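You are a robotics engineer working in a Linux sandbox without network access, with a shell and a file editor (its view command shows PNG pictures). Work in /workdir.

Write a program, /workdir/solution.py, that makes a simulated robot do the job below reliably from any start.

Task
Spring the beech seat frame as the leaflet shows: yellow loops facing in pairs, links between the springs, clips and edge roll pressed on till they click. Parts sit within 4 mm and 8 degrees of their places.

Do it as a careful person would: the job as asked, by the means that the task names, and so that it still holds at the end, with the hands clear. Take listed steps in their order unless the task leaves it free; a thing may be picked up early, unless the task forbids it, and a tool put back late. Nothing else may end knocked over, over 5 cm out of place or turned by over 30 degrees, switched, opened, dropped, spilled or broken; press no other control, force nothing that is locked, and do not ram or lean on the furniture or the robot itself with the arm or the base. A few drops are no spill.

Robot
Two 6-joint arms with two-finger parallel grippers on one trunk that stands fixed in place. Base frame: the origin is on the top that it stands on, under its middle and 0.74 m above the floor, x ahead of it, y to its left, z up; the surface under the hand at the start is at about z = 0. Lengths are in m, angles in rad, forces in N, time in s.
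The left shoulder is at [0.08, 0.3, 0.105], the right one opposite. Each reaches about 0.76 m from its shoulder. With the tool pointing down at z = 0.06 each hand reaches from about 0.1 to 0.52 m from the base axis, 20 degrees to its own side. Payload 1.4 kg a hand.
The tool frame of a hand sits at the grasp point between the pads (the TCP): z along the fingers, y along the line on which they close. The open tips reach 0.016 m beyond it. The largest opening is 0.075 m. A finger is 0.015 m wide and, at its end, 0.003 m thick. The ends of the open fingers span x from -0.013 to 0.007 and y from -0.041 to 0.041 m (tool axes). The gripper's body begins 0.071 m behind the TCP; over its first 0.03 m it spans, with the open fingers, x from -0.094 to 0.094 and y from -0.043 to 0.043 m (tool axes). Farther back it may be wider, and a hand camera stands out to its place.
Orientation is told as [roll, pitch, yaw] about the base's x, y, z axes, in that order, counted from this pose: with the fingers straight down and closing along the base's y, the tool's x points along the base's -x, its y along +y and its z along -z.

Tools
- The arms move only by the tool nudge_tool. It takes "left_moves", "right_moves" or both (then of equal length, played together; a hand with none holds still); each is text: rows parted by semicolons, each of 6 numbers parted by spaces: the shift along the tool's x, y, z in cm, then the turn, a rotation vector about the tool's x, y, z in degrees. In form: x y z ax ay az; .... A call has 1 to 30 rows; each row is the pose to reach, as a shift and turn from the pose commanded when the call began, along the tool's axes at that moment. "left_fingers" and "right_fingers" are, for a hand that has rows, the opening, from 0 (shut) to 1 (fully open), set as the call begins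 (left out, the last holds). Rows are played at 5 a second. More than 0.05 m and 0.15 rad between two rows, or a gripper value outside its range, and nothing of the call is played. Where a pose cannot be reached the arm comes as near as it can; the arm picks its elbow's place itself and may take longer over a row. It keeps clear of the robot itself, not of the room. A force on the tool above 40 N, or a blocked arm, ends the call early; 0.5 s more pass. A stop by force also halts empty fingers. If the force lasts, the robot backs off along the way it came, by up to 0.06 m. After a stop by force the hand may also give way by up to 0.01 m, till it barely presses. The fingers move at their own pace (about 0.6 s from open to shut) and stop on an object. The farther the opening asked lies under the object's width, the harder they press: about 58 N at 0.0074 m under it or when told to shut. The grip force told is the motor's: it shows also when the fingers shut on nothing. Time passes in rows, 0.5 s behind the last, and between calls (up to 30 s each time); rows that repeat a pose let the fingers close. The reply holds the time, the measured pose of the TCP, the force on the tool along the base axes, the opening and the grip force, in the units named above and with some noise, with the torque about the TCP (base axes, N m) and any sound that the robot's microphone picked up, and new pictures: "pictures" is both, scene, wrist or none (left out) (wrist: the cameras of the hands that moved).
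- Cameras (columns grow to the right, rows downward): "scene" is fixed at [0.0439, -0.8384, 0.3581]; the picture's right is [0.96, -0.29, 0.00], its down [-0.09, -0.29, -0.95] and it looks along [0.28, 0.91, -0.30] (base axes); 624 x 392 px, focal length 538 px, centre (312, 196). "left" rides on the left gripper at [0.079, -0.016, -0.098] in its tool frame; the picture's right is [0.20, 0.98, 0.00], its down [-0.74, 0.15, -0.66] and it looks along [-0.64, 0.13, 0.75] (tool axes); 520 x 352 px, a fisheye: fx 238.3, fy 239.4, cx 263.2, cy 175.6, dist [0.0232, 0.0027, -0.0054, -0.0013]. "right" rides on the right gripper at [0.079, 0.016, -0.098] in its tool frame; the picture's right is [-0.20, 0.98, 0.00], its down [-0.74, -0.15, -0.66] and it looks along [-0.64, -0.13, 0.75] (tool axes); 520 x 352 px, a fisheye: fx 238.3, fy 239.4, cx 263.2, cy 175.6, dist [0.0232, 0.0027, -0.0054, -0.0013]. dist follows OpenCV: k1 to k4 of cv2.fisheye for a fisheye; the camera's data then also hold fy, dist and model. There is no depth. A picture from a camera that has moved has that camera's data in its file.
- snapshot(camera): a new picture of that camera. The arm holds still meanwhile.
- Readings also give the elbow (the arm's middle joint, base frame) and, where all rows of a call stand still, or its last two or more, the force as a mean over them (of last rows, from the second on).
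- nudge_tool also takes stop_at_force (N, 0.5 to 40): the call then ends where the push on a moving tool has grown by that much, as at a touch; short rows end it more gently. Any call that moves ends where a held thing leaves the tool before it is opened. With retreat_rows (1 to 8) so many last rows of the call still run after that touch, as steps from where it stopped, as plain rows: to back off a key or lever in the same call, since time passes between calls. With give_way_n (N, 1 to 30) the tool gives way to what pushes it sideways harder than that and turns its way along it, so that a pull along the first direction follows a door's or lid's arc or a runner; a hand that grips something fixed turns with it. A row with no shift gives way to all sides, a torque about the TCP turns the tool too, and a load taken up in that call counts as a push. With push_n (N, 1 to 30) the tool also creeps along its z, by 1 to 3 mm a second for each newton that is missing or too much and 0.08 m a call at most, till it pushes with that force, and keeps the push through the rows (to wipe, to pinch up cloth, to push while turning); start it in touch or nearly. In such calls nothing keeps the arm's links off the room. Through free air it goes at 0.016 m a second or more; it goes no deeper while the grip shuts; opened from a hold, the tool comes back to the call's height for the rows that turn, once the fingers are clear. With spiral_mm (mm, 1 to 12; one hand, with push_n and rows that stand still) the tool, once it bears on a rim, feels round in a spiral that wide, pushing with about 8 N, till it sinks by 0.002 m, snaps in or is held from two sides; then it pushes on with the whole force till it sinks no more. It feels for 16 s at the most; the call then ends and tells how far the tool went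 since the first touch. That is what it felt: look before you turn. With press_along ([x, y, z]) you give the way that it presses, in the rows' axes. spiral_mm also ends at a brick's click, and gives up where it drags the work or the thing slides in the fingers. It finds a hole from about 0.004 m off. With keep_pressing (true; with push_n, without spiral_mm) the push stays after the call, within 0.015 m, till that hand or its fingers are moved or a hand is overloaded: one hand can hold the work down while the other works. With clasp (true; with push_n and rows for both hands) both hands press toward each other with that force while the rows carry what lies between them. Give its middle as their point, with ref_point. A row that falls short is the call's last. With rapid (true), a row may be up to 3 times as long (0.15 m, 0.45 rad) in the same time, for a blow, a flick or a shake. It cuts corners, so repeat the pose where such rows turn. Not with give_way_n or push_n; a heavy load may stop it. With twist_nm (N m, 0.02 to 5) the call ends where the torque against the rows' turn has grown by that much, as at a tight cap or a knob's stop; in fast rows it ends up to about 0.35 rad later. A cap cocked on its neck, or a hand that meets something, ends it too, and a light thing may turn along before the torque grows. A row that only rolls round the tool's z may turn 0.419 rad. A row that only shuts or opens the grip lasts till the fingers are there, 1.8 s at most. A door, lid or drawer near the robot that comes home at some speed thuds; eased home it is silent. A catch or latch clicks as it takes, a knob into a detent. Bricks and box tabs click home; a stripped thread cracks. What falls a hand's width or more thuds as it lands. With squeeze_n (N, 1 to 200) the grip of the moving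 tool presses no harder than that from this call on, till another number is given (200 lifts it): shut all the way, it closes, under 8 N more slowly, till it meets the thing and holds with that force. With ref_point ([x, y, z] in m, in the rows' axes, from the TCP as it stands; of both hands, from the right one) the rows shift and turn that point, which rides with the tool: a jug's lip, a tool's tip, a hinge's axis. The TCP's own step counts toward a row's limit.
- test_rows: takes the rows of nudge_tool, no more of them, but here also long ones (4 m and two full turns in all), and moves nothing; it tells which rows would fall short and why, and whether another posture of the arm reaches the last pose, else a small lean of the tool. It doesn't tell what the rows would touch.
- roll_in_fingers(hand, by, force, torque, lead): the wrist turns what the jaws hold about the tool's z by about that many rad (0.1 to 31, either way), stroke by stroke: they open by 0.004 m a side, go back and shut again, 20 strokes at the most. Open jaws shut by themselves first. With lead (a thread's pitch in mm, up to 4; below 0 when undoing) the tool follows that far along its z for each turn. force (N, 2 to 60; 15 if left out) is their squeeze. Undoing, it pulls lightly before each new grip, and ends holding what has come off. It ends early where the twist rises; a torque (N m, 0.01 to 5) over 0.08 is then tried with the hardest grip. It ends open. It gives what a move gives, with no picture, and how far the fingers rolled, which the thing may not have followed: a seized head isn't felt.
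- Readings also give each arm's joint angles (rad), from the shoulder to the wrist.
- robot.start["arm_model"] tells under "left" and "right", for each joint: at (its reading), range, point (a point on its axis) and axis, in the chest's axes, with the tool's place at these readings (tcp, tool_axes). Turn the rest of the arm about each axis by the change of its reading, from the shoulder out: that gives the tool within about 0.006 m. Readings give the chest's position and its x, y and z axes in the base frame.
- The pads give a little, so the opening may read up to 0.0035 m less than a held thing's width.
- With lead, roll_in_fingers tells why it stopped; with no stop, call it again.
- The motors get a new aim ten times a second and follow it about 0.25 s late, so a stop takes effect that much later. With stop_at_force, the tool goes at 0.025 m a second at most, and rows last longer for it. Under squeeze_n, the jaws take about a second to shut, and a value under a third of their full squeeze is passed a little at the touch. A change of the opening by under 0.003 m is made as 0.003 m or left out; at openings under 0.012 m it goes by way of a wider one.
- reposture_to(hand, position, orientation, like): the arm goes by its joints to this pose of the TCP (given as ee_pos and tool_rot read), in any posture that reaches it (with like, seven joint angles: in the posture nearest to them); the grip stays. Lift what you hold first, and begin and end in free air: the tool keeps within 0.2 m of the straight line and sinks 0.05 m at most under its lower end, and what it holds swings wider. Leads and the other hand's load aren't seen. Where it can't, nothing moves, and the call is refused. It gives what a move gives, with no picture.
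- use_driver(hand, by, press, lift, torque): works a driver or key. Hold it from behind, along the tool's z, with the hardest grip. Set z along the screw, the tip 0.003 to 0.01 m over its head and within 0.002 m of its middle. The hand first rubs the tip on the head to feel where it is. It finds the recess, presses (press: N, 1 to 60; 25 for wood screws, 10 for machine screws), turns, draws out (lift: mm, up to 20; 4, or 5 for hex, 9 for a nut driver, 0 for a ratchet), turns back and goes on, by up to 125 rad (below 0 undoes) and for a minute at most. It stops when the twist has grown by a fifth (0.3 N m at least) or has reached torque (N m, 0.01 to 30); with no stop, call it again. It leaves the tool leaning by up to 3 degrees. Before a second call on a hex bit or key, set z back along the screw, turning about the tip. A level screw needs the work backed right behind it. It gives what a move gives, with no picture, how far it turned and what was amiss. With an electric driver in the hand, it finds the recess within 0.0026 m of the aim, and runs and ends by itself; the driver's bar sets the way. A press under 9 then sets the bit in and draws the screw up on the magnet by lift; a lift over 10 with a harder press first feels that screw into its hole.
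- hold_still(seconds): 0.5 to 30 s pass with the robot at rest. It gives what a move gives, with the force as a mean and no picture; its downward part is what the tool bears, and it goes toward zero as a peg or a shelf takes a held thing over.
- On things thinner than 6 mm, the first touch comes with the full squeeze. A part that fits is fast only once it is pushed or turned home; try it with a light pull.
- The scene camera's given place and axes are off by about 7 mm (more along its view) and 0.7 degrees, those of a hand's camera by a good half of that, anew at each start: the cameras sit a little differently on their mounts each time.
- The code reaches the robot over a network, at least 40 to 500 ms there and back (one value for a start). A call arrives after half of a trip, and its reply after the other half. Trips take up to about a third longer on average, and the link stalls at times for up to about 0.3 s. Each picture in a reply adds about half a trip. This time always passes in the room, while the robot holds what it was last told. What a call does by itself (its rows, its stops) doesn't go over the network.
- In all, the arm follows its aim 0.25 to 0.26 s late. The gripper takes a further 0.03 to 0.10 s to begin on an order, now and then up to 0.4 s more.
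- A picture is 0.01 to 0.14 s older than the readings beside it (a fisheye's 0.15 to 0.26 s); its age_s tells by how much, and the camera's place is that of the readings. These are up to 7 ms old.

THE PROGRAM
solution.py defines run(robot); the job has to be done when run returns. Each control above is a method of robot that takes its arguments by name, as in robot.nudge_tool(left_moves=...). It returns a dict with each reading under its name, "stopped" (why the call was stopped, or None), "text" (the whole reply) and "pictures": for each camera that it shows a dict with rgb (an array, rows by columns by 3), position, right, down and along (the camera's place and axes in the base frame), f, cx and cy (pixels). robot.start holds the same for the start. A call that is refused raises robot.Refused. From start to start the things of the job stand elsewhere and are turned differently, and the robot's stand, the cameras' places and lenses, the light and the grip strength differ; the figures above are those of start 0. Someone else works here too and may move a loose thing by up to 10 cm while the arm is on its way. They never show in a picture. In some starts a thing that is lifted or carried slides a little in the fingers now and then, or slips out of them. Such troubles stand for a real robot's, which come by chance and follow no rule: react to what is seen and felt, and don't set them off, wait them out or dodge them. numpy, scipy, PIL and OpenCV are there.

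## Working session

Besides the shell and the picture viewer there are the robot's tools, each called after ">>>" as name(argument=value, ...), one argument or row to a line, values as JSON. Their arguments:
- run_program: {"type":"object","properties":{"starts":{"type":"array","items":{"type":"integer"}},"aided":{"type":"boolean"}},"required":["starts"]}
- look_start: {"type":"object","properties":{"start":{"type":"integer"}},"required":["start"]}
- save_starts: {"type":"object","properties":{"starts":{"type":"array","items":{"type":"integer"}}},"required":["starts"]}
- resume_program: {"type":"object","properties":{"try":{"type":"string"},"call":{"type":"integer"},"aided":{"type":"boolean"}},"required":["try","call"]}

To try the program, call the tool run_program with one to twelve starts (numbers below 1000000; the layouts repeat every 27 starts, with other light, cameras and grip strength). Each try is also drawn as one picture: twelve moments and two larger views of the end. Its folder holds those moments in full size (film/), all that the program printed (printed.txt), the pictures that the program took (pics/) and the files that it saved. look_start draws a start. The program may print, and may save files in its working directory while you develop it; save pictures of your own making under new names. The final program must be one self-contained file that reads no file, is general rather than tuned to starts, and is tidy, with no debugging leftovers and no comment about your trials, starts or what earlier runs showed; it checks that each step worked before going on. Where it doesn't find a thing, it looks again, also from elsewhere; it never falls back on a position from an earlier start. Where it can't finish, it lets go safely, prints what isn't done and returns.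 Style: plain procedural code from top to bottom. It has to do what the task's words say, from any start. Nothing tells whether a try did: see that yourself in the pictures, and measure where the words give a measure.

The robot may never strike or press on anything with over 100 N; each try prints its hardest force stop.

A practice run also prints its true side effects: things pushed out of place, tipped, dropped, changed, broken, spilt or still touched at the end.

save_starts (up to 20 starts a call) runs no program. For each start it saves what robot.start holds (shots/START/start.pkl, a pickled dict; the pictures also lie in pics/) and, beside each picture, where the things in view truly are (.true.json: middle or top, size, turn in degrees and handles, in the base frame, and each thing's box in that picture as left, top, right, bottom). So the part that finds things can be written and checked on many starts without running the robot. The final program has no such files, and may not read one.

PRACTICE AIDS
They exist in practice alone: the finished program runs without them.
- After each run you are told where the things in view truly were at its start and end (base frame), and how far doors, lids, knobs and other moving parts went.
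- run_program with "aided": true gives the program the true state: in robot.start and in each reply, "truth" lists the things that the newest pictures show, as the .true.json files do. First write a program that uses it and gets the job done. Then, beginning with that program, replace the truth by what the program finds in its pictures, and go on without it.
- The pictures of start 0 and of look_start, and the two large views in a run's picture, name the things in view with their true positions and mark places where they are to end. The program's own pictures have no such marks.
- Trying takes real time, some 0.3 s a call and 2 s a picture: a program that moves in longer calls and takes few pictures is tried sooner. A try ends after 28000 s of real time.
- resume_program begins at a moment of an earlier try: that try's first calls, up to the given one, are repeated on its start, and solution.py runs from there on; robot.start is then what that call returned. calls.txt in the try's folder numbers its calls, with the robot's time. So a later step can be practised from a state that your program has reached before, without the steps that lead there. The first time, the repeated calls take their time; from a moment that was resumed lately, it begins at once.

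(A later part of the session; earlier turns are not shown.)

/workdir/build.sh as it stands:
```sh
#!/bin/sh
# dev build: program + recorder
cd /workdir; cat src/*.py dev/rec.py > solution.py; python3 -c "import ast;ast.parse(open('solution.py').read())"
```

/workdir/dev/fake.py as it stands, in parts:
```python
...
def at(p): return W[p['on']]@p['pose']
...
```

```bash
cd /workdir; cat src/f_move.py src/g_world.py
```

```text
# ---------------------------------------------------------------- moving

SESSION = {}
SHAKE = np.array([5, 13, -10, 8, 8, 7]) * 1e-3  # how far friction holds each joint behind its aim
FADE = (2, 1.7, 1.4, 1.2, 1, 0.8, 0.6, 0)
STIFFNESS = np.array([80, 80, 80, 10, 10, 10])
CARRY = 0.125


def read_pose(reply, side):
    pose = shift(*reply[side + '_ee_pos'])
    pose[:3, :3] = Rotation.from_euler('xyz', reply[side + '_tool_rot']).as_matrix()
    return pose @ TOOL_DOWN


def note(reply):
    SESSION['reply'] = reply
    SESSION['heard'] += str(reply.get('heard', ''))
    for side, arm in ARMS.items():
        arm.update(q=inverse(side, read_pose(reply, side)), width=reply[side + '_grip_width'])
    return reply


def tool_now(side):
    return true_tool(side, ARMS[side]['q'])


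def anchor(side):
    """Order the present posture outright, so that the arm's aim is known again."""
    pose = forward(side, ARMS[side]['q']) @ TOOL_DOWN
    ARMS[side].update(command=ARMS[side]['q'], adrift=False)
    note(SESSION['robot'].reposture_to(hand=side, position=list(pose[:3, 3]), like=SESSION['reply'][side + '_joint angles'],
                                       orientation=list(Rotation.from_matrix(pose[:3, :3]).as_euler('xyz'))))


def rows_needed(poses, step):
    steps = np.array([to_vector(inv(a) @ b) for a, b in zip(poses, poses[1:])])
    return max(1, int(np.ceil(len(steps) * max(length(steps[:, :3]).max(), length(steps[:, 3:]).max() / 3) / step)))


def play(side, commands, opening=None, **options):
    """Send joint aims as rows; False where the robot cut the move short."""
    arm, rows = ARMS[side], []
    for before, after in zip([arm['command'], *commands], commands):
        count = rows_needed([forward(side, q) for q in np.linspace(before, after, 3)], 0.047)
        rows += list(np.linspace(before, after, count + 1)[1:])
    if opening is not None:
        options[side + '_fingers'] = opening / 0.075
    for part in np.array_split(rows, (len(rows) + 29) // 30):
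        start = inv(forward(side, arm['command']))
        moves = [to_vector(start @ forward(side, q)) * np.repeat([100, 180 / np.pi], 3) for q in part]
        options[side + '_moves'] = '; '.join(' '.join(f'{number:.4f}' for number in move) for move in moves)
        reply = note(SESSION['robot'].nudge_tool(**options))
        arm['command'] = part[-1]
        if reply['stopped'] or 'out of reach' in reply['text']:
            arm.update(command=arm['q'], adrift=True)
            return False
    return True


def follow(side, path, shaken, fade=FADE, **options):
    """Run through postures. The aims of the last ones swing to and fro, and then ever less, which frees the joints of their friction."""
    sizes = np.r_[np.zeros(len(path) - shaken), np.full(shaken, 2), fade]
    swings = np.outer(sizes * (-1.0) ** np.arange(len(sizes), 0, -1), SHAKE)
    aims = np.array([*path, *[path[-1]] * len(fade)]) - ARMS[side]['sag'] + swings
    return play(side, np.clip(aims, JOINT_LOW, JOINT_HIGH), **options)


def line(side, start, goal, step):
    """Postures along a straight line."""
    change, count = to_vector(inv(start) @ goal), rows_needed([start, goal], step)
    return list(joints_for(side, np.array([start @ from_vector(change * (k + 1) / count) for k in range(count)])))


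def slide(side, *goals, step=0.004, **options):
    """Move the tool exactly along straight lines."""
    path = [q for start, goal in zip([tool_now(side), *goals], goals) for q in line(side, start, goal, step)]
    return follow(side, path, len(path), **options)


def lift(side, height=HOVER):
    return slide(side, shift(z=height) @ tool_now(side), step=0.007, fade=(0,))


def learn_sag(side, goal):
    """Take part of the miss at a pose in free air for the arm's sag."""
    ARMS[side]['sag'] = np.clip(ARMS[side]['sag'] + 0.35 * (ARMS[side]['q'] - joints_for(side, goal)), -0.008, 0.008)


def to_polar(side, pose):
    """Heading, radius and height about the arm's base, then the tool's roll, pitch and yaw from that heading."""
    x, y = pose[:2, 3] - BASE[side][:2]
    roll, pitch, yaw = Rotation.from_matrix((pose @ TOOL_DOWN)[:3, :3]).as_euler('xyz')
    return np.array([np.arctan2(y, x), np.hypot(x, y), pose[2, 3], roll, pitch, wrap(yaw - np.arctan2(y, x))])


def from_polar(side, polar):
    heading, radius, height, roll, pitch, yaw = polar
    return flat(*BASE[side][:2], heading) @ flat(radius, 0, yaw, height) @ turn(1, pitch) @ turn(0, roll) @ TOOL_DOWN


def posture_near(side, polar):
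    """Joint readings for a polar pose, drawn in where the arm is too short."""
    for less in np.arange(0, 0.3, 0.005):
        q = joints_for(side, from_polar(side, polar - less * np.eye(6)[1]))
        if q[2] > ELBOW_BEND + 0.22:
            break
    return np.clip(q, JOINT_LOW + 0.03, JOINT_HIGH - 0.03)


def travel(side, goal, exact=False, **options):
    """Rise, draw in, swing round over everything, reach out and come down."""
    ends = [to_polar(side, tool_now(side)), to_polar(side, goal)]
    high = [np.r_[end[:2], max(end[2], CARRY), end[3:]] for end in ends]
    drawn = [np.r_[end[0], np.clip(end[1], 0.22, 0.33), end[2:]] for end in high]
    corners = [ends[0], high[0], *(drawn if length((ends[0] - ends[1])[[0, 5]]) > 0.15 else ()), high[1], ends[1]]
    legs = []
    for before, after in zip(corners, corners[1:]):
        count = rows_needed([from_polar(side, polar) for polar in np.linspace(before, after, 5)], 0.04 if legs else 0.025)
        legs.append([posture_near(side, polar) for polar in np.linspace(before, after, count + 1)[1:]])
    if ARMS[side]['adrift']:
        if not follow(side, legs.pop(0), 0, (0,)):
            return False
        anchor(side)
    return follow(side, [q for leg in legs for q in leg], 0, FADE if exact else (0,), **options)


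def set_fingers(side, opening):
    return play(side, [ARMS[side]['command']] * 5, opening)


def park(side):
    if to_polar(side, tool_now(side))[0] * MIRROR[side] > -0.8:
        travel(side, from_polar(side, (-MIRROR[side], 0.25, 0.16, 0, 0, 0)))


def take_turn(side):
    """Get the other arm out of this one's way."""
    park(SIDES[1 - SIDES.index(side)])


def pushing(side, q, point):
    """How far the joints' aims must lead for the hand to push down on a point with one newton."""
    wrench = np.r_[-UP, np.cross(point - true_tool(side, q)[:3, 3], -UP)]
    return jacobian(side, q).T @ wrench / STIFFNESS


def look(side):
    picture, arm = SESSION['robot'].snapshot(camera=side)['pictures'][side], ARMS[side]
    arm['q'] = inverse(side, camera_pose(picture) @ inv(arm['nominal']))
    view = aim(dict(make_view(picture, None), side=side, q=arm['q']))
    view['blind'] = blind_spot(view, view['tool'], arm['width'])
    return view


# ---------------------------------------------------------------- finding things

# A part has a shape and a pose on what it rests on: the table, the board, the frame, or the 'left' or 'right' hand.
PARTS = []
WORLD = dict(board=None, unknown=None)
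CLIP_BODY = dict(CLIP, pieces=CLIP['pieces'][:1])
WIDE, NARROW = (12, 9, 6, 4, 3, 2, 2), (5, 3, 2, 2)
LYING = (0.005, 0.005, 0.002, 0.006, 0.006, 0.06)


def base_pose(rest):
    return tool_now(rest) if rest in SIDES else frame_pose() if rest == 'frame' else WORLD['board'] if rest == 'board' else np.eye(4)


def where(part):
    return base_pose(part['rest']) @ part['pose']


def parts_of(shape):
    return [part for part in PARTS if part['shape'] is shape]


def forget(part):
    PARTS[:] = [other for other in PARTS if other is not part]


def things(but=None):
    """Shapes and poses of the parts."""
    return [(part['shape'], where(part)) for part in PARTS if part is not but]


def heights_without(part):
    fixtures = [(FRAME, frame_pose())] + [(BOARD, WORLD['board'])] * (WORLD['board'] is not None)
    return relief(fixtures + things(part))


def level(pose):
    return flat(*pose[:2, 3], yaw_of(pose))


def apart(a, b):
    return length(a[:2, 3] - b[:2, 3])


def find_mount(side, picture):
    """Where the camera sits on the hand, from the open fingers in its picture."""
    nominal = inv(read_pose(SESSION['reply'], side)) @ camera_pose(picture)
    view = make_view(picture, nominal)
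    view['blind'] = blank(view)
    view['blind'][245:] = 1
    found = fit([view], finger_shape(ARMS[side]['width']), np.eye(4), [0.004] * 6, reaches=(16, *WIDE), about=nominal)
    log('mount', side, round(found['share'], 2), to_vector(found['pose']) * 1e3)  # dev
    ARMS[side].update(nominal=nominal, mount=inv(found['pose']) @ nominal)


def fit_frame(view, guess):
    return fit([view], FRAME, guess, [0.012] * 3 + [0.04] * 3, things(), WIDE, about=view['camera'])


def worth(found):
    return found['seen'] * found['share'] ** 2


def hunt_frame(view):
    """Fits of the frame wherever this view shows something like it, either way round."""
    matches = [best_match(view, FRAME, spot) for spot in spots(view, FRAME)]
    return [fit_frame(view, pose @ flip) for pose, score in matches if score > 0.15 for flip in (np.eye(4), flat(0, -0.02, np.pi))]


def sight_frame(view):
    """The frame's pose as this view shows it, or None. The arm's errors are learnt from it as well."""
    found = fit_frame(aim(view), frame_pose())
    if found['share'] < 0.8:
        others = [other for other in hunt_frame(view) if abs(wrap(yaw_of(other['pose']) - BELIEF['mean'][-1])) < 1.0]
        found = max([found] + others, key=worth)
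    if found['share'] < 0.68 or found['seen'] < 40:
        log('no frame', round(found['share'], 2), found['seen'])  # dev
        return None
    if not learn(view, found):
        if found['seen'] < 120:
            return None
        doubt_frame(0.05, 0.2)
        if not learn(view, found):
            return None
    return fit([aim(view)], FRAME, frame_pose(), [0.0007] * 3 + [0.003] * 3, things(), NARROW, about=view['camera'])['pose']


def sightings(view, shape):
    """Fits of all things of a shape that lie on the table in this view."""
    finds = []
    for spot in spots(view, shape):
        pose, score = best_match(view, shape, spot)
        if score > 0.45:
            finds.append(dict(fit([view], shape, pose, LYING, reaches=NARROW), score=score))
    return [found for found in finds if found['share'] > 0.55]


def nearest_alike(shape, pose, former):
    return min(alike(shape, pose), key=lambda pose: abs(yaw_of(inv(former) @ pose)))


def add_parts(views, shape):
    """Note those parts of a shape in these views that aren't known yet; True once all are."""
    for found in sorted([found for view in views for found in sightings(view, shape)], key=lambda found: -found['score'] * found['share']):
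        known = parts_of(shape)
        if len(known) < shape['count'] and all(apart(found['pose'], where(part)) > 0.022 for part in known):
            log('  found', shape['name'], to_vector(found['pose'])[[0, 1, 5]].round(3), round(found['score'], 2), round(found['share'], 2))  # dev
            PARTS.append(dict(shape=shape, pose=level(found['pose']), rest='table'))
    return len(parts_of(shape)) == shape['count']


def place_board(views):
    """Note where these views show the board with the clips; False where they don't."""
    finds = [found for view in views for found in sightings(view, BOARD) if apart(found['pose'], frame_pose()) > 0.18]
    if finds:
        pose = level(max(finds, key=lambda found: found['score'] * found['share'])['pose'])
        log('  found board', to_vector(pose)[[0, 1, 5]].round(3))  # dev
        if WORLD['board'] is None:
            PARTS.extend(dict(shape=CLIP, pose=slot, rest='board') for slot in SLOTS)
        WORLD['board'] = nearest_alike(BOARD, pose, pose if WORLD['board'] is None else WORLD['board'])
    return bool(finds)


def vantage(side, point, roll):
    """A tool pose from which the camera has a point well in view."""
    yaw = np.arctan2(*(point - BASE[side][:2])[::-1]) + roll
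    polar = to_polar(side, flat(*point, yaw, CARRY) @ shift(-0.09) @ TOOL_DOWN)
    return from_polar(side, np.r_[polar[0], np.clip(polar[1], 0.2, 0.4), polar[2:5], np.clip(polar[5], -1.8, 1.8)])


def look_around(pose):
    """Views of a place from two sides, then of the rest of the table, nearest places first."""
    grid = [flat(x, y, 0) for x in (0.25, 0.5) for y in np.linspace(-0.6, 0.6, 7)]
    for k, place in enumerate([pose, pose @ turn(2, np.pi / 2)] + sorted(grid, key=lambda place: apart(place, pose))):
        side = SIDES[int(place[1, 3] < 0)]
        heading = np.arctan2(*(place[:2, 3] - BASE[side][:2])[::-1])
        take_turn(side)
        travel(side, vantage(side, place[:2, 3], wrap(yaw_of(place) + np.pi / 2 - heading, np.pi) if k < 2 else 0), True)
        yield look(side)


def search(shape, near):
    """Look for the frame, the board or missing parts until they are found; False where they aren't."""
    log('SEARCH', shape['name'], near[:2, 3])  # dev
    for view in look_around(near):
        if sight_frame(view) is not None if shape is FRAME else place_board([view]) if shape is BOARD else add_parts([view], shape):
            return True
    return False


def survey():
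    """Views of the whole table from high up, taken by the two hands in turn."""
    tour = [(55, -90), (0, -90), (-45, -90), (-40, 0), (30, 0)]
    views = []
    for k in range(len(tour)):
        for side, first in zip(SIDES, (0, 2)):
            heading, roll = -MIRROR[side] * np.radians(tour[(first + k) % len(tour)])
            radius, height, lean = (0.25, 0.43, 0.38) if roll else (0.17, 0.37, 0)
            wrist = flat(*BASE[side][:2], heading) @ shift(radius, 0, height) @ turn(1, -0.38) @ turn(2, roll) @ turn(1, lean)
            travel(side, wrist @ TOOL_DOWN @ shift(*WRIST_TO_TCP), opening=0.075)
            views.append(look(side))
    return views


def calibrate(views):
    """Find the frame and learn both arms' errors from it; the views gain some close ones. False where there is no frame."""
    finds, more = [found for view in views for found in hunt_frame(view)], look_around(shift(0.35))
    while not any(found['share'] > 0.7 and found['seen'] > 150 for found in finds):
        view = next(more, None)
        if view is None:
            return False
        views.append(view)
        finds = hunt_frame(view)
    pose = max(finds, key=worth)['pose']
    BELIEF['mean'][-3:] = *pose[:2, 3], yaw_of(pose)
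    for view in views:
        sight_frame(view)
    for side in SIDES:
        take_turn(side)
        for roll in (-1.3, 0, 1.3):
            travel(side, vantage(side, frame_pose()[:2, 3], roll))
            views.append(look(side))
            sight_frame(views[-1])
    return True


def take_stock(views):
    """Note the parts that the views show, and what else rises from the table."""
    views = [aim(view) for view in views]
    for shape in (SPRING, LINK, ROLL):
        add_parts(views, shape)
    place_board(views)
    bare = np.max([overhead(view, 'table', 0) for view in views], axis=0) > 0
    known = cv2.dilate(heights_without(None), np.ones((15, 15), np.uint8)) > 0
    WORLD['unknown'] = np.clip(1.7 * CELL * (cv2.distanceTransform((~(bare | known)).astype(np.uint8), cv2.DIST_L2, 3) - 2), 0, 0.26)
```

```bash
cd /workdir; cat src/h_handle.py src/z_main.py dev/fake.py dev/rec.py
```

```text
# ---------------------------------------------------------------- handling one part

PAD = shift(0, 0, 0.009)
OVER_ALL = 0.064
FEELERS = (0, 0, 0.002, -0.002, 0.0045, -0.0045, 0.007, -0.007)
PRESSES = (22, 29, 35)


def track(view, shape, guess, known=()):
    """The pose of a thing on the table: where it was, or wherever else near there the view shows it better."""
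    spread = (0.0007, *LYING[1:]) if shape is ROLL else LYING
    finds = [fit([view], shape, guess, spread, reaches=WIDE[1:])]
    if finds[0]['share'] < 0.8:
        finds += [dict(found, share=found['share'] - 0.1) for found in sightings(view, shape) if apart(found['pose'], guess) < 0.14
                  and all(apart(found['pose'], other) > 0.022 for other in known) and shape is not ROLL]
    log('track', shape['name'], [(round(float(f['share']), 2), int(f['seen']), round(apart(f['pose'], guess) * 1e3)) for f in finds])  # dev
    best = max(finds, key=lambda found: found['share'])
    return nearest_alike(shape, best['pose'], guess) if best['share'] > 0.6 and best['seen'] > 25 else None


def sight_base(rest, view):
    """The pose of the frame or of the board as a view shows it, or None."""
    if rest == 'frame':
        return sight_frame(view)
    bodies = [(apply(clip['pose'], CLIP['pieces'][0]), 'white') for clip in PARTS if clip['rest'] == 'board']
    pose = track(view, dict(BOARD, details=bodies), WORLD['board'])
    WORLD['board'] = WORLD['board'] if pose is None else level(pose)
    return pose


def relocate(part, view):
    """A resting part's pose as a close view shows it. Where it doesn't, None; what is amiss is then searched for or forgotten."""
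    shape, rest = part['shape'], part['rest']
    if rest == 'table':
        pose = track(view, shape, part['pose'], [where(other) for other in parts_of(shape) if other is not part])
        if pose is None:
            forget(part)
            search(shape, part['pose'])
        else:
            part['pose'] = level(pose)
        return pose
    base = sight_base(rest, view)
    if base is None:
        search(FRAME if rest == 'frame' else BOARD, base_pose(rest))
        return None
    spread = [0.0005] * 3 + [0.01] * 3 if rest == 'board' else [0.002] * 3 + [0.03] * 3
    found = fit([view], CLIP_BODY if shape is CLIP else shape, base @ part['pose'], spread, reaches=NARROW)
    log('relocate', round(found['share'], 2), found['seen'], (to_vector(inv(base @ part['pose']) @ found['pose']) * 1e3).round(1))  # dev
    if found['share'] < 0.45:
        return None
    if rest == 'frame':
        part['pose'] = inv(base) @ found['pose']
    return found['pose']


def holds(side, grasp):
    return -0.0045 < ARMS[side]['width'] - grasp['width'] < 0.002


def check_hold(part, view):
    """Bring the held part's pose in the hand up to date, also where it has slid."""
    shape, tool = part['shape'], view['tool']
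    tilt = 0.05 if shape is SPRING else 0.008
    firm = fit([view], shape, tool @ part['gripped'], (0.0015, 0.0005, 0.0007, tilt, 0.02, 0.008), reaches=NARROW, about=tool @ PAD)
    slid = fit([view], shape, tool @ part['gripped'], (0.004, 0.0007, 0.004, 2 * tilt, 0.1, 0.015), reaches=(16, *WIDE), about=tool @ PAD)
    log('held', *[(round(float(f['share']), 2), int(f['seen']), (to_vector(inv(tool @ PAD) @ f['pose'] @ inv(part['gripped']) @ PAD) * 1e3).round(1).tolist()) for f in (firm, slid)][:1 + (slid['share'] > firm['share'] + 0.1)])  # dev
    if slid['share'] > max(firm['share'] + 0.2, 0.55):
        part['pose'] = part['gripped'] = inv(tool) @ slid['pose']
    elif firm['share'] > 0.4:
        part['pose'] = inv(tool) @ firm['pose']


def let_go(side, grasp):
    set_fingers(side, min(grasp['width'] + 0.009, 0.075))
    lift(side)


def grip(part, side, grasp):
    """Shut the fingers on a part; False where it isn't to be had that way."""
    planned, opening = where(part), opening_for(grasp['width'])
    hover = shift(z=HOVER) @ planned @ grasp['tool']
    if not travel(side, hover, True, opening=opening):
        return False
    learn_sag(side, hover)
    pose = relocate(part, look(side))
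    if pose is None or apart(pose, planned) > 0.012 or abs(yaw_of(inv(planned) @ pose)) > 0.2:
        return False
    arrived = slide(side, shift(z=0.02) @ pose @ grasp['tool'], pose @ grasp['tool'], step=0.005)
    off = to_vector(inv(PAD) @ inv(tool_now(side)) @ pose @ grasp['tool'] @ PAD)
    if not arrived or length(off[:3]) > 0.006:
        log('BLOCKED', (off * 1e3).round(1))  # dev
        lift(side)
        return False
    set_fingers(side, 0)
    log('GRIP', part['shape']['name'], side, 'off', (off * 1e3).round(1), 'width', ARMS[side]['width'])  # dev
    if not holds(side, grasp):
        set_fingers(side, opening)
        lift(side)
        return False
    gripped = PAD @ from_vector(off * (1, 0, 1, 0, 1, 0)) @ inv(PAD) @ inv(grasp['tool'])
    part.update(rest=side, pose=gripped, gripped=gripped)
    return True


def misfit(shape, pose, target):
    """How far the part's ends stand from their places: sideways, and in height."""
    points = np.concatenate(solids(shape))
    ends = points[np.r_[points[:, :2].argmin(0), points[:, :2].argmax(0)]] * 0.7
    gaps = apply(pose, ends) - apply(target, ends)
    return length(gaps[:, :2]).max(), np.abs(gaps[:, 2]).max()


def in_seat(part, seat):
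    gaps = [misfit(part['shape'], part['pose'], pose) for pose in alike(part['shape'], seat)]
    return part['rest'] == 'frame' and any(aside < 0.0035 and height < 0.003 for aside, height in gaps)


def insert(part, grasp, rest, seat):
    """Lower the held part into a seat on the frame or the board, feeling for it where it catches on the rim."""
    shape, side, hovering, feelers = part['shape'], part['rest'], None, list(FEELERS)
    entry, lowest, aimed = shape['entry'], np.concatenate(solids(shape))[:, 2].min(), None
    for _ in range(len(FEELERS) + 4):
        target = base_pose(rest) @ seat
        if hovering is None or apart(target, hovering) > 0.015:
            hovering, aimed, hover = target, None, shift(z=OVER_ALL - target[2, 3] - lowest) @ target @ inv(part['pose'])
            if effort([target], [grasp], heights_without(part))[SIDES.index(side)].min() > NEVER or not travel(side, hover, True):
                return False
            learn_sag(side, hover)
        if not holds(side, grasp):
            return False
        view = look(side)
        base = sight_base(rest, view)
        if base is None:
            hovering = None
            if not search(FRAME if rest == 'frame' else BOARD, base_pose(rest)):
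                return False
            take_turn(side)
            continue
        check_hold(part, view)
        target = base @ seat
        depth = target[2, 3] + entry - where(part)[2, 3]
        log('ALIGN depth %.1f' % (depth * 1e3), (to_vector(inv(target) @ where(part)) * 1e3).round(1))  # dev
        if aimed is not None and depth > min(0.0045, 0.62 * entry) and misfit(shape, where(part), aimed @ target)[0] < 0.0035:
            return entry < 0.008 or slide(side, aimed @ target @ inv(part['pose']), step=0.003)
        if not feelers:
            break
        if apart(target, hovering) <= 0.015:
            aimed = shift(*feelers.pop(0) * unit(view['tool'][:3, 0] * (1, 1, 0)))
            goal = aimed @ target @ inv(part['pose'])
            rise = [shift(z=depth + 0.004) @ tool_now(side)] * int(depth > -0.003)
            slide(side, *rise, shift(z=entry + 0.004) @ goal, shift(z=max(entry - 0.008, -0.001)) @ goal, step=0.003)
    lift(side)
    return False


def press(part):
    """Push the held part straight down, ever harder until it clicks, and ease off again; False where it doesn't click."""
    side, SESSION['heard'] = part['rest'], ''
    start, lead, force = ARMS[side]['command'], pushing(side, ARMS[side]['q'], where(part)[:3, 3]), 0
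    for harder in PRESSES:
        pushed = play(side, start + np.outer([*np.arange(harder, force, -4)[::-1], harder, harder], lead))
        log('PRESS', harder, SESSION['reply'].get(side + '_mean force'), 'z', round(where(part)[2, 3] * 1e3, 1))  # dev
        force = harder
        if not pushed or 'snap' in SESSION['heard']:
            break
    if pushed:
        play(side, start + np.outer((0.6 * force, 0.3 * force, 0), lead))
    return 'snap' in SESSION['heard']


def release(part, grasp, rest):
    """Leave the held part on the frame, the board or the table."""
    side, pose = part['rest'], where(part)
    part.update(rest=rest, pose=level(pose) if rest == 'table' else inv(base_pose(rest)) @ pose)
    let_go(side, grasp)
    if rest == 'frame':
        doubt_frame(0.0007, 0.004)


def lay_down(part, grasp, place):
    side, lowest = part['rest'], np.concatenate(solids(part['shape']))[:, 2].min()
    if not travel(side, shift(z=0.04 - lowest) @ place @ inv(part['pose'])) or not holds(side, grasp):
        return False
    check_hold(part, look(side))
    slide(side, shift(z=-0.0005 - lowest) @ place @ inv(part['pose']), step=0.005)
    if holds(side, grasp):
        release(part, grasp, 'table')
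    return part['rest'] == 'table'


# ---------------------------------------------------------------- the job

def stops_for(part, heights):
    """Where a part can wait for another grasp: a clip in a free seat or slot, anything else on the table."""
    if part['shape'] is not CLIP:
        return [('table', pose) for pose in free_places(part['shape'], heights)]
    places = [('frame', seat) for shape, seats in STEPS if shape is CLIP for seat in seats] + [('board', slot) for slot in SLOTS]
    return [(rest, pose) for rest, place in places for pose in alike(CLIP, place)
            if all(apart(where(clip), base_pose(rest) @ place) > 0.02 for clip in parts_of(CLIP))]


def route(part, grasps, heights, seat, stops=()):
    """The best way to bring a part to a seat: directly, or else the first leg by way of one of the stops."""
    ends = [('frame', pose) for pose in alike(part['shape'], seat)]
    places = ends + list(stops)
    costs = effort([where(part)] + [base_pose(rest) @ pose for rest, pose in places], grasps, heights)
    total = costs[:, :1] + costs[:, 1:] + np.reshape(part.get('shunned', 0), (2, 1, -1) if 'shunned' in part else ())
    onward = (costs[:, 1 + len(ends):] + costs[:, 1:1 + len(ends)].min(1, keepdims=True)).min((0, 2))
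    total[:, len(ends):] += 2.5 + onward[:, None]
    arm, place, grasp = np.unravel_index(np.argmin(total), total.shape)
    return dict(cost=total.min(), side=SIDES[arm], grasp=grasps[grasp], place=places[place], direct=place < len(ends))


def next_move(shape, seats):
    """Which part goes to which of these seats next, and how. One that is on its way comes first, then the most awkward."""
    parts, grasps = [part for part in parts_of(shape) if 'seat' not in part], grasps_of(shape)
    maps = [heights_without(part) for part in parts]
    ways = [[route(part, grasps, heights, seat) for seat in seats] for part, heights in zip(parts, maps)]
    costs = np.minimum([[way['cost'] for way in row] for row in ways], 6)
    for k, part in enumerate(parts):
        wanted = np.array([seat is part.get('bound') for seat in seats])
        costs[k] -= 20 * wanted
    pairs = list(zip(*linear_sum_assignment(costs)))
    k, n = max(pairs, key=lambda pair: (costs[pair] < -10, costs[pair]))
    way = ways[k][n]
    if way['cost'] > (NEVER if 'bound' in parts[k] else 3):
        way = route(parts[k], grasps, maps[k], seats[n], stops_for(parts[k], maps[k]))
    return parts[k], seats[n], way


def shun(part, side, grasp):
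    """Make a grasp that has failed, and those much like it, less attractive."""
    grasps = grasps_of(part['shape'])
    alike_ones = [length(to_vector(inv(grasp['tool']) @ other['tool'])[3:]) < 0.2 for other in grasps]
    part['shunned'] = part.get('shunned', np.zeros((2, len(grasps)))) + 0.7 * np.outer([side == arm for arm in SIDES], alike_ones)


def set_down(part, grasp, rest, pose):
    if rest == 'table':
        return lay_down(part, grasp, pose)
    if insert(part, grasp, rest, pose):
        release(part, grasp, rest)
    return part['rest'] == rest


def put_aside(part, grasp):
    """Get a part out of the hand that couldn't be brought where it should go. One that has slipped out is searched for."""
    side, heights = part['rest'], heights_without(part)
    for stops in (stops_for(part, heights), [('table', pose) for pose in free_places(part['shape'], heights)]):
        costs = effort([base_pose(rest) @ pose for rest, pose in stops], [grasp], heights)[SIDES.index(side), :, 0]
        for k in np.argsort(costs)[:2]:
            if holds(side, grasp) and costs[k] < NEVER and set_down(part, grasp, *stops[k]):
                return
    log('LOST', part['shape']['name'], where(part)[:3, 3], ARMS[side]['width'])  # dev
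    forget(part)
    last = where(part)
    set_fingers(side, 0.075)
    search(part['shape'], level(last))


def advance(shape, seats):
    """Bring one part into one of the seats, or a stage nearer to it."""
    if shape is ROLL and parts_of(ROLL)[0]['rest'] == 'table' and not parts_of(ROLL)[0].pop('sighted', False):
        roll = parts_of(ROLL)[0]
        forget(roll)
        if not search(ROLL, roll['pose']):
            return
        parts_of(ROLL)[0].update({key: roll[key] for key in ('bound', 'shunned') if key in roll})
    part, seat, way = next_move(shape, seats)
    side, grasp, (rest, pose) = way['side'], way['grasp'], way['place']
    log('=====', shape['name'], side, 'cost %.1f' % way['cost'], way['direct'], 'width', grasp['width'], 'lean %.0f' % np.degrees(np.arcsin(-grasp['tool'][2, 0])), to_vector(where(part))[[0, 1, 5]].round(3), seat[:2, 3])  # dev
    if way['cost'] > NEVER:
        return
    take_turn(side)
    seated = way['direct'] and in_seat(part, seat)
    if not grip(part, side, grasp):
        log('GRIP FAILED')  # dev
        return shun(part, side, grasp)
    part['bound'] = seat
    part.pop('shunned', None)
    if not seated:
        lift(side)
        if not (insert(part, grasp, rest, pose) if way['direct'] else set_down(part, grasp, rest, pose)):
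            log('PLACING FAILED')  # dev
            return put_aside(part, grasp)
    if way['direct']:
        clicked = shape['clicks'] and press(part)
        release(part, grasp, 'frame')
        if clicked:
            part.update(seat=seat, pose=pose)
        elif relocate(part, look(side)) is not None and in_seat(part, seat) and not shape['clicks']:
            part.update(seat=seat)
        else:
            log('NOT HOME')  # dev


def open_seats(seats):
    return [seat for seat in seats if not any(part.get('seat') is seat for part in PARTS)]


def fill(shape, seats):
    """Do one step of the leaflet; False where it can't be finished."""
    if len(parts_of(shape)) < shape['count']:
        search(BOARD if shape is CLIP else shape, where(parts_of(shape)[0]) if parts_of(shape) else frame_pose())
    for _ in range(2 * len(seats) + 6):
        if open_seats(seats) and any('seat' not in part for part in parts_of(shape)):
            advance(shape, open_seats(seats))
    return not open_seats(seats)


def run(robot):
    SESSION.update(robot=robot, heard='')
    note(robot.start)
    for side in SIDES:
        find_mount(side, robot.start['pictures'][side])
        anchor(side)
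    views = survey()
    if calibrate(views):
        take_stock(views)
        for shape, seats in STEPS:
            if not fill(shape, seats):
                break
    for side in SIDES:
        park(side)
    for shape, seats in STEPS:
        for seat in open_seats(seats):
            print(f"Not done: the {shape['name']} at x = {seat[0, 3]:.3f}, y = {seat[1, 3]:.3f} on the frame.")
# offline stand-in: python3 dev/fake.py LAYOUT [events]; events like move:frame:12 (at pick n), drop:3, slip:5
import os,sys,pickle,runpy,time,numpy as np,cv2
from scipy.spatial.transform import Rotation as Ro
lay=int(sys.argv[1]); EV=[e.split(':') for e in sys.argv[2:]]
d='/tmp/fake/%d'%lay; os.makedirs(d,exist_ok=True); os.chdir(d)
g=runpy.run_path('/workdir/solution.py')['run'].__globals__; globals().update({k:v for k,v in g.items() if not k.startswith('_') and k!='run'})
L=pickle.load(open('/workdir/dev/layouts.pkl','rb'))[lay]; rng=np.random.default_rng(lay)
B=L['clips'][0]@shift(0.028,-0.069,-0.02)
W=dict(frame=L['frame'],board=B,table=np.eye(4))
P=[dict(shape=S,pose=X,on='table') for S,l in((SPRING,L['springs']),(LINK,L['links']),(ROLL,L['roll'])) for X in l]+[dict(shape=CLIP,pose=x,on='board') for x in SLOTS]
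COL=dict(wood=(215,180,135),white=(200,205,205),red=(190,60,45),blue=(90,125,165),dark=(45,45,45),hole=(40,30,20))
def at(p): return W[p['on']]@p['pose']
class R:
    Refused=KeyError
    def __init__(s):
        st=pickle.load(open(f'/workdir/shots/{lay}/start.pkl','rb')); s.st=st; s.w={}; s.cmd={}; s.M={}; s.t=0; s.picks=0; s.n=0; s.pics=0
        for h in SIDES: W[h]=s.cmd[h]=read_pose(st,h); s.w[h]=0.075; s.M[h]=inv(W[h])@camera_pose(st['pictures'][h])
        s.start=dict(s.reply(),pictures={h:s.pic(h) for h in SIDES})
    def pic(s,h):
        s.pics+=1; p=s.st['pictures'][h]; C=W[h]@s.M[h]; im=np.zeros((704,1040,3),np.uint8); im[:]=(88,110,92)
        v=dict(camera=C,dist=np.array(p['dist']),focal=2*np.array([p['f'],p['fy']]),centre=2*np.array([p['cx'],p['cy']])+.5)
        def poly(c,col):
            if ((c-C[:3,3])@C[:3,2]).max()<0.01: return
            cv2.fillPoly(im,[np.round((project(v,rim(v,c,3)[0]))*16).astype(np.int32)],col,shift=4)
        def show(S,X):
            for c in S.get('pieces',()): poly(apply(X,c),COL[S['colour']])
            for c,k in S.get('details',()): poly(apply(X,c),COL[k])
            if 'line' in S:
                l=apply(X,S['line']); px=np.round(project(v,l)*16).astype(int); z=length(l-C[:3,3])
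                for i in range(199):
                    if (l[i]-C[:3,3])@C[:3,2]>0.02: cv2.line(im,tuple(px[i]),tuple(px[i+1]),(225,190,50) if 94<=i<105 else (62,65,70),max(1,int(.004*v['focal'][0]/z[i])),shift=4)
        show(FRAME,W['frame']); show(BOARD,W['board'])
        for q in sorted(P,key=lambda q:at(q)[2,3]-0.01*length(at(q)[:3,3]-C[:3,3])):
            show(CLIP_BODY if q['shape'] is CLIP and q['on'] in('frame','board') else q['shape'],at(q))
        show(finger_shape(s.w[h]),W[h])
        im=cv2.GaussianBlur(cv2.resize(im,(520,352),interpolation=cv2.INTER_AREA),(0,0),.7)
        im=np.clip(im+rng.normal(size=im.shape)*2,0,255).astype(np.uint8)
        if os.environ.get('PICS'): cv2.imwrite('%03d.png'%s.n,im[...,::-1])
        return dict(p,rgb=im,position=C[:3,3],right=C[:3,0],down=C[:3,1],along=C[:3,2])
    def reply(s,heard=None,stopped=None):
        r=dict(stopped=stopped,text='time'+('\nheard: '+heard if heard else ''),pictures={},time=s.t); s.n+=1
        if heard: r['heard']=heard
        for h in SIDES:
            r.update({h+'_ee_pos':W[h][:3,3],h+'_tool_rot':Ro.from_matrix((W[h]@TOOL_DOWN)[:3,:3]).as_euler('xyz'),h+'_grip_width':s.w[h],h+'_grip_force':0,h+'_joint angles':[0]*7,h+'_force':[0,0,0]})
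        return r
    def snapshot(s,camera): s.n+=1; return dict(pictures={camera:s.pic(camera)},text='')
    def reposture_to(s,hand,position,orientation,like=None):
        X=shift(*position); X[:3,:3]=Ro.from_euler('xyz',orientation).as_matrix(); W[hand]=s.cmd[hand]=X@TOOL_DOWN; return s.reply()
    def test_rows(s,**k): return s.reply()
    def seat(s,p):
        for S,seats in STEPS:
            for x in seats:
                if S is p['shape']:
                    for y in alike(S,x):
                        e=to_vector(inv(W['frame']@y)@at(p))
                        if length(e[:2])<.012 and abs(e[5])<.3 and e[2]<0.016: return y,length(e[:2])
        return None,1
    def free(s,p,fall=False):
        y,e=s.seat(p)
        if e<0.003: p.update(on='frame',pose=y if p.get('home') or not p['shape']['clicks'] else shift(z=.004)@y)
        else:
            if not fall and at(p)[2,3]>0.006: print('DROPPED',p['shape']['name'],at(p)[:3,3])
            p.update(pose=level(at(p)),on='table')
    def nudge_tool(s,**k):
        heard=stopped=None
        for h in SIDES:
            if h+'_moves' not in k: continue
            held=next((p for p in P if p['on']==h),None); o=k.get(h+'_fingers')
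            if o is not None:
                assert 0<=o<=1
                if held and o*.075>s.w[h]: s.free(held); held=None
                if not held:
                    old,s.w[h]=s.w[h],o*.075
                    for p in P:
                        X=inv(W[h]@shift(0,0,.009))@at(p); mid=apply(X,np.array([0,0,p['shape']['tips']+.004]))
                        for yaw,w,_ in p['shape']['grips']:
                            if o==0 and abs(mid[0])<.012 and abs(mid[2])<.012 and abs(mid[1])<(old-w)/2 and abs((X@turn(2,yaw))[1,1])>.95 and not held:
                                held=p; p.update(pose=shift(0,-mid[1],0)@inv(W[h])@at(p),on=h,home=False); s.w[h]=w-.001; s.picks+=1; s.since=0
            rows=np.array([r.split() for r in k[h+'_moves'].split(';')],float)/np.repeat([100,180/np.pi],3); assert len(rows)<=30
            Q=[np.eye(4)]+[from_vector(v) for v in rows]; c0=s.cmd[h]; s.t+=.2*len(rows)+.7
            for a,b in zip(Q,Q[1:]):
                v=to_vector(inv(a)@b); assert length(v[:3])<=0.05 and length(v[3:])<=0.15,v
                W[h]=s.cmd[h]=c0@b
                if margin(inverse(h,W[h]))<-0.19: print('LIMIT',h,s.n,inverse(h,W[h]))
                if held:
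                    y,e=s.seat(held)
                    if y is not None and at(held)[2,3]<y[2,3]-0.003:
                        if at(held)[2,3]<y[2,3]-.012 and not held.get('home') and held['shape']['clicks']: held['home']=True; heard='snap'
                        W[h]=(W['frame']@y)@inv(held['pose']) if at(held)[2,3]<y[2,3]-.006 else W[h]
                    for e in EV:
                        if e[0] in('drop','slip') and int(e[1])==s.picks and W[h][2,3]>0.1:
                            EV.remove(e); print('event',e,held['shape']['name'])
                            if e[0]=='slip': held['pose']=PAD@from_vector([.002,0,.003,0,.1,0])@inv(PAD)@held['pose']
                            else: s.free(held,True); held=None; s.w[h]=0; stopped='lost'; break
                    if stopped: break
                for p in P:
                    if not held and p['on']=='frame' and p['shape']['clicks'] and not p.get('home') and s.w[h]<.01:
                        tip=apply(inv(at(p))@W[h],np.array([0,0,.016]))
                        if abs(tip[1])<.01 and abs(tip[0])<np.concatenate(p['shape']['pieces'])[:,0].max() and tip[2]<0: p.update(home=True,pose=shift(z=-.004)@p['pose']); heard='snap'
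            for e in EV:
                if e[0]=='move' and int(e[2])<=s.picks and not held and W[h][2,3]>0.1:
                    EV.remove(e); print('event',e); D=flat(*np.array(e[3:6],float))
                    if e[1] in W: W[e[1]]=shift(*D[:3,3])@W[e[1]]@turn(2,yaw_of(D))
                    else:
                        p=[p for p in P if p['shape']['name'].endswith(e[1]) and p['on']=='table'][-1]; p['pose']=shift(*D[:3,3])@p['pose']@turn(2,yaw_of(D))
        return s.reply(heard,stopped)
t=time.time(); r=R(); g['run'](r)
ok=sum(p['on']=='frame' and (p.get('home') or not p['shape']['clicks']) for p in P)
print('layout',lay,'in place',ok,'of 17; picks',r.picks,'calls',r.n,'pics',r.pics,'sim %.0f s, cpu %.0f s'%(r.t,time.time()-t))


# ---- dev recorder (never part of the final program)
import pickle as _pk, builtins as _bi, traceback as _tb, copy as _cp
_LOG = open('log.txt', 'w')
DUMP = dict(views=[])
def log(*a):
    with np.printoptions(precision=4, suppress=True, linewidth=200):
        _bi.print('[%d]' % len(_CALLS), *a, file=_LOG, flush=True)
_CALLS = []
def _strip(r):
    r = dict(r)
    r['pictures'] = {c: {k: v for k, v in p.items() if k != 'rgb'} for c, p in r.get('pictures', {}).items()}
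    return r
def _state():
    return _cp.deepcopy((BELIEF, ARMS_light(), [dict(p, shape=p['shape']['name']) for p in PARTS], WORLD['board']))
def ARMS_light(): return {s: {k: v for k, v in a.items() if k != 'held'} for s, a in ARMS.items()}
class _Rec:
    def __init__(s, robot):
        s._r = robot; s.start = robot.start; s.Refused = robot.Refused
    def __getattr__(s, name):
        def call(**kw):
            if name == 'snapshot': DUMP['views'].append((len(_CALLS) + 1, _state()))
            try:
                r = getattr(s._r, name)(**kw)
            except s._r.Refused as e:
                _CALLS.append((name, kw, {'refused': str(e)})); log('REFUSED', name, e); raise
            _CALLS.append((name, kw, _strip(r)))
            if name != 'snapshot':
                extra = [l for l in r['text'].split('\n') if not l.startswith(('time', 'left_', 'right_', 'chest', 'left joints', 'right joints'))]
                if extra or r.get('stopped'): log('TEXT', extra, r.get('stopped'))
            return r
        return call
_inner_run = run
def run(robot):
    rec = _Rec(robot)
    try:
        _inner_run(rec)
    except Exception:
        log(_tb.format_exc()); _bi.print('CRASH', _tb.format_exc()[-600:])
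    finally:
        DUMP['end'] = _state(); DUMP['unknown'] = WORLD['unknown']
        if 'cal' in DUMP: del DUMP['cal']
        _pk.dump((_strip(robot.start), _CALLS, DUMP), open('calls.pkl', 'wb'))
```

```bash
cd /workdir; python3 - <<'E'
import re
s=open('dev/fake.py').read()
s=s.replace("at(held)[2,3]<y[2,3]-.012 and","at(held)[2,3]<y[2,3]-.004 and")
open('dev/fake.py','w').write(s)
E
./build.sh; (for l in 1 2 3 4 5 6 7 8 9 10 11 12 13; do timeout 400 python3 dev/fake.py $l 2>&1 | tail -4; done > tmp/fakeA.txt &) ; (for l in 14 15 16 17 18 19 20 21 22 23 24 25 26; do timeout 400 python3 dev/fake.py $l 2>&1 | tail -4; done > tmp/fakeB.txt &); sleep 5; echo started
```

```text
started
```

>>> run_program(
  starts=[0,1,5,6],
)

```text
start 0: the program ran to its end; ended at 883 s after 344 calls; force stops 0; side effects: none; picture: runs/020_start0/film.png
truly, at the start (base frame, m): beech seat frame middle [0.32, 0.131, 0.022], turned 102.0 degrees; zigzag spring middle [0.255, 0.474, 0.01], turned -8.0 degrees; zigzag spring middle [0.339, 0.472, 0.01], turned 0.0 degrees; zigzag spring middle [0.431, 0.491, 0.01], turned -179.0 degrees; zigzag spring middle [0.503, 0.458, 0.01], turned -2.0 degrees; spring link middle [0.356, -0.218, 0.01], turned -91.0 degrees; spring link middle [0.413, -0.17, 0.01], turned -102.0 degrees; spring link middle [0.471, -0.177, 0.01], turned -76.0 degrees; spring link middle [0.548, -0.21, 0.01], turned 174.0 degrees; spring clip middle [0.242, -0.203, 0.019], turned -91.0 degrees; spring clip middle [0.241, -0.249, 0.019], turned -91.0 degrees; spring clip middle [0.24, -0.295, 0.019], turned -91.0 degrees; spring clip middle [0.24, -0.341, 0.019], turned -91.0 degrees; spring clip middle [0.298, -0.204, 0.019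], turned -91.0 degrees; spring clip middle [0.297, -0.25, 0.019], turned -91.0 degrees; spring clip middle [0.296, -0.296, 0.019], turned -91.0 degrees
truly, at the end (base frame, m): beech seat frame middle [0.32, 0.131, 0.022], turned 102.0 degrees; zigzag spring middle [0.305, 0.158, 0.038], turned 101.0 degrees; zigzag spring middle [0.317, 0.099, 0.038], turned -79.0 degrees; zigzag spring middle [0.329, 0.038, 0.038], turned 101.0 degrees; zigzag spring middle [0.292, 0.219, 0.038], turned -79.0 degrees; spring link middle [0.324, 0.069, 0.048], turned 102.0 degrees; spring link middle [0.298, 0.189, 0.048], turned -78.0 degrees; spring link middle [0.288, 0.124, 0.048], turned -79.0 degrees; spring link middle [0.337, 0.133, 0.048], turned -78.0 degrees; spring clip middle [0.412, 0.182, 0.031], turned -79.0 degrees; spring clip middle [0.424, 0.121, 0.031], turned -78.0 degrees; spring clip middle [0.208, 0.076, 0.031], turned -78.0 degrees; spring clip middle [0.183, 0.198, 0.031], turned 101.0 degrees; spring clip middle [0.399, 0.242, 0.031], turned -79.0 degrees; spring clip middle [0.221, 0.016, 0.031], turned -78.0 degrees; spring clip middle [0.437, 0.06, 0.031], turned -78.0 degrees

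start 1: the program ran to its end; ended at 1116 s after 428 calls; force stops 0; side effects: none; picture: runs/020_start1/film.png
truly, at the start (base frame, m): beech seat frame middle [0.319, 0.194, 0.022], turned 0.0 degrees; zigzag spring middle [0.142, 0.558, 0.01], turned -28.0 degrees; zigzag spring middle [0.318, 0.569, 0.01], turned -30.0 degrees; zigzag spring middle [0.435, 0.607, 0.01], turned 0.0 degrees; zigzag spring middle [0.557, 0.591, 0.01], turned -5.0 degrees; spring link middle [0.427, -0.071, 0.01], turned 103.0 degrees; spring link middle [0.443, -0.211, 0.01], turned -123.0 degrees; spring link middle [0.566, -0.114, 0.01], turned 27.0 degrees; spring link middle [0.489, -0.097, 0.01], turned -86.0 degrees; spring clip middle [0.209, -0.061, 0.019], turned -79.0 degrees; spring clip middle [0.218, -0.106, 0.019], turned -79.0 degrees; spring clip middle [0.227, -0.151, 0.019], turned -79.0 degrees; spring clip middle [0.236, -0.196, 0.019], turned -79.0 degrees; spring clip middle [0.264, -0.05, 0.019], turned -79.0 degrees; spring clip middle [0.273, -0.095, 0.019], turned -79.0 degrees; spring clip middle [0.282, -0.14, 0.019], turned -79.0 degrees
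truly, at the end (base frame, m): beech seat frame middle [0.382, 0.232, 0.022], turned 4.0 degrees; zigzag spring middle [0.289, 0.236, 0.038], turned 4.0 degrees; zigzag spring middle [0.412, 0.244, 0.038], turned 3.0 degrees; zigzag spring middle [0.475, 0.248, 0.038], turned -176.0 degrees; zigzag spring middle [0.35, 0.24, 0.038], turned -176.0 degrees; spring link middle [0.319, 0.239, 0.048], turned -176.0 degrees; spring link middle [0.384, 0.217, 0.048], turned 3.0 degrees; spring link middle [0.38, 0.267, 0.048], turned -176.0 degrees; spring link middle [0.443, 0.246, 0.048], turned -177.0 degrees; spring clip middle [0.358, 0.13, 0.031], turned -176.0 degrees; spring clip middle [0.281, 0.346, 0.031], turned -176.0 degrees; spring clip middle [0.481, 0.138, 0.031], turned 4.0 degrees; spring clip middle [0.467, 0.358, 0.031], turned 4.0 degrees; spring clip middle [0.419, 0.134, 0.031], turned -177.0 degrees; spring clip middle [0.405, 0.354, 0.031], turned -176.0 degrees; spring clip middle [0.343, 0.35, 0.031], turned -176.0 degrees

start 5: the program ran to its end; ended at 897 s after 320 calls; force stops 1, the hardest at 40 N; side effects: none; picture: runs/020_start5/film.png
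truly, at the start (base frame, m): beech seat frame middle [0.396, 0.119, 0.022], turned -95.0 degrees; zigzag spring middle [0.163, 0.387, 0.01], turned 178.0 degrees; zigzag spring middle [0.325, 0.493, 0.01], turned -17.0 degrees; zigzag spring middle [0.419, 0.465, 0.01], turned 0.0 degrees; zigzag spring middle [0.519, 0.465, 0.01], turned 10.0 degrees; spring link middle [0.45, -0.188, 0.01], turned -77.0 degrees; spring link middle [0.437, -0.274, 0.01], turned -94.0 degrees; spring link middle [0.507, -0.198, 0.01], turned -78.0 degrees; spring link middle [0.578, -0.213, 0.01], turned 3.0 degrees; spring clip middle [0.307, -0.161, 0.019], turned -128.0 degrees; spring clip middle [0.279, -0.197, 0.019], turned -128.0 degrees; spring clip middle [0.25, -0.233, 0.019], turned -128.0 degrees; spring clip middle [0.222, -0.269, 0.019], turned -128.0 degrees; spring clip middle [0.351, -0.196, 0.019], turned -128.0 degrees; spring clip middle [0.323, -0.232, 0.019], turned -128.0 degrees; spring clip middle [0.294, -0.268, 0.019], turned -128.0 degrees
truly, at the end (base frame, m): beech seat frame middle [0.396, 0.118, 0.022], turned -95.0 degrees; zigzag spring middle [0.398, 0.024, 0.038], turned 85.0 degrees; zigzag spring middle [0.403, 0.086, 0.038], turned -95.0 degrees; zigzag spring middle [0.414, 0.209, 0.038], turned -95.0 degrees; zigzag spring middle [0.407, 0.146, 0.038], turned 85.0 degrees; spring link middle [0.431, 0.115, 0.048], turned -95.0 degrees; spring link middle [0.41, 0.178, 0.048], turned 85.0 degrees; spring link middle [0.382, 0.119, 0.048], turned -95.0 degrees; spring link middle [0.4, 0.056, 0.048], turned 85.0 degrees; spring clip middle [0.518, 0.14, 0.031], turned -95.0 degrees; spring clip middle [0.523, 0.202, 0.031], turned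 -95.0 degrees; spring clip middle [0.513, 0.078, 0.031], turned -94.0 degrees; spring clip middle [0.299, 0.157, 0.031], turned 85.0 degrees; spring clip middle [0.304, 0.219, 0.031], turned -95.0 degrees; spring clip middle [0.289, 0.034, 0.031], turned -95.0 degrees; spring clip middle [0.294, 0.096, 0.031], turned 85.0 degrees

start 6: the program ran to its end; ended at 954 s after 368 calls; force stops 0; side effects: none; picture: runs/020_start6/film.png
truly, at the start (base frame, m): beech seat frame middle [0.286, 0.267, 0.022], turned -88.0 degrees; zigzag spring middle [0.167, 0.593, 0.01], turned 12.0 degrees; zigzag spring middle [0.268, 0.588, 0.01], turned 7.0 degrees; zigzag spring middle [0.36, 0.574, 0.01], turned 3.0 degrees; zigzag spring middle [0.444, 0.567, 0.01], turned -1.0 degrees; spring link middle [0.346, -0.059, 0.01], turned -113.0 degrees; spring link middle [0.336, -0.204, 0.01], turned -102.0 degrees; spring link middle [0.563, -0.067, 0.01], turned 40.0 degrees; spring link middle [0.44, -0.122, 0.01], turned -133.0 degrees; spring clip middle [0.19, -0.049, 0.019], turned -113.0 degrees; spring clip middle [0.172, -0.091, 0.019], turned -113.0 degrees; spring clip middle [0.154, -0.133, 0.019], turned -113.0 degrees; spring clip middle [0.136, -0.176, 0.019], turned -113.0 degrees; spring clip middle [0.242, -0.071, 0.019], turned -113.0 degrees; spring clip middle [0.223, -0.113, 0.019], turned -113.0 degrees; spring clip middle [0.205, -0.156, 0.019], turned -113.0 degrees
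truly, at the end (base frame, m): beech seat frame middle [0.286, 0.267, 0.022], turned -88.0 degrees; zigzag spring middle [0.292, 0.361, 0.038], turned -88.0 degrees; zigzag spring middle [0.296, 0.238, 0.038], turned -88.0 degrees; zigzag spring middle [0.299, 0.175, 0.038], turned 92.0 degrees; zigzag spring middle [0.294, 0.299, 0.038], turned 92.0 degrees; spring link middle [0.293, 0.33, 0.048], turned -88.0 degrees; spring link middle [0.298, 0.206, 0.048], turned -88.0 degrees; spring link middle [0.27, 0.267, 0.048], turned -88.0 degrees; spring link middle [0.319, 0.27, 0.048], turned -88.0 degrees; spring clip middle [0.182, 0.356, 0.031], turned 92.0 degrees; spring clip middle [0.407, 0.24, 0.031], turned -88.0 degrees; spring clip middle [0.41, 0.178, 0.031], turned -88.0 degrees; spring clip middle [0.185, 0.294, 0.031], turned 92.0 degrees; spring clip middle [0.403, 0.364, 0.031], turned -88.0 degrees; spring clip middle [0.187, 0.232, 0.031], turned -88.0 degrees; spring clip middle [0.189, 0.17, 0.031], turned 92.0 degrees
Not done: the edge roll at x = 0.000, y = -0.146 on the frame.
```

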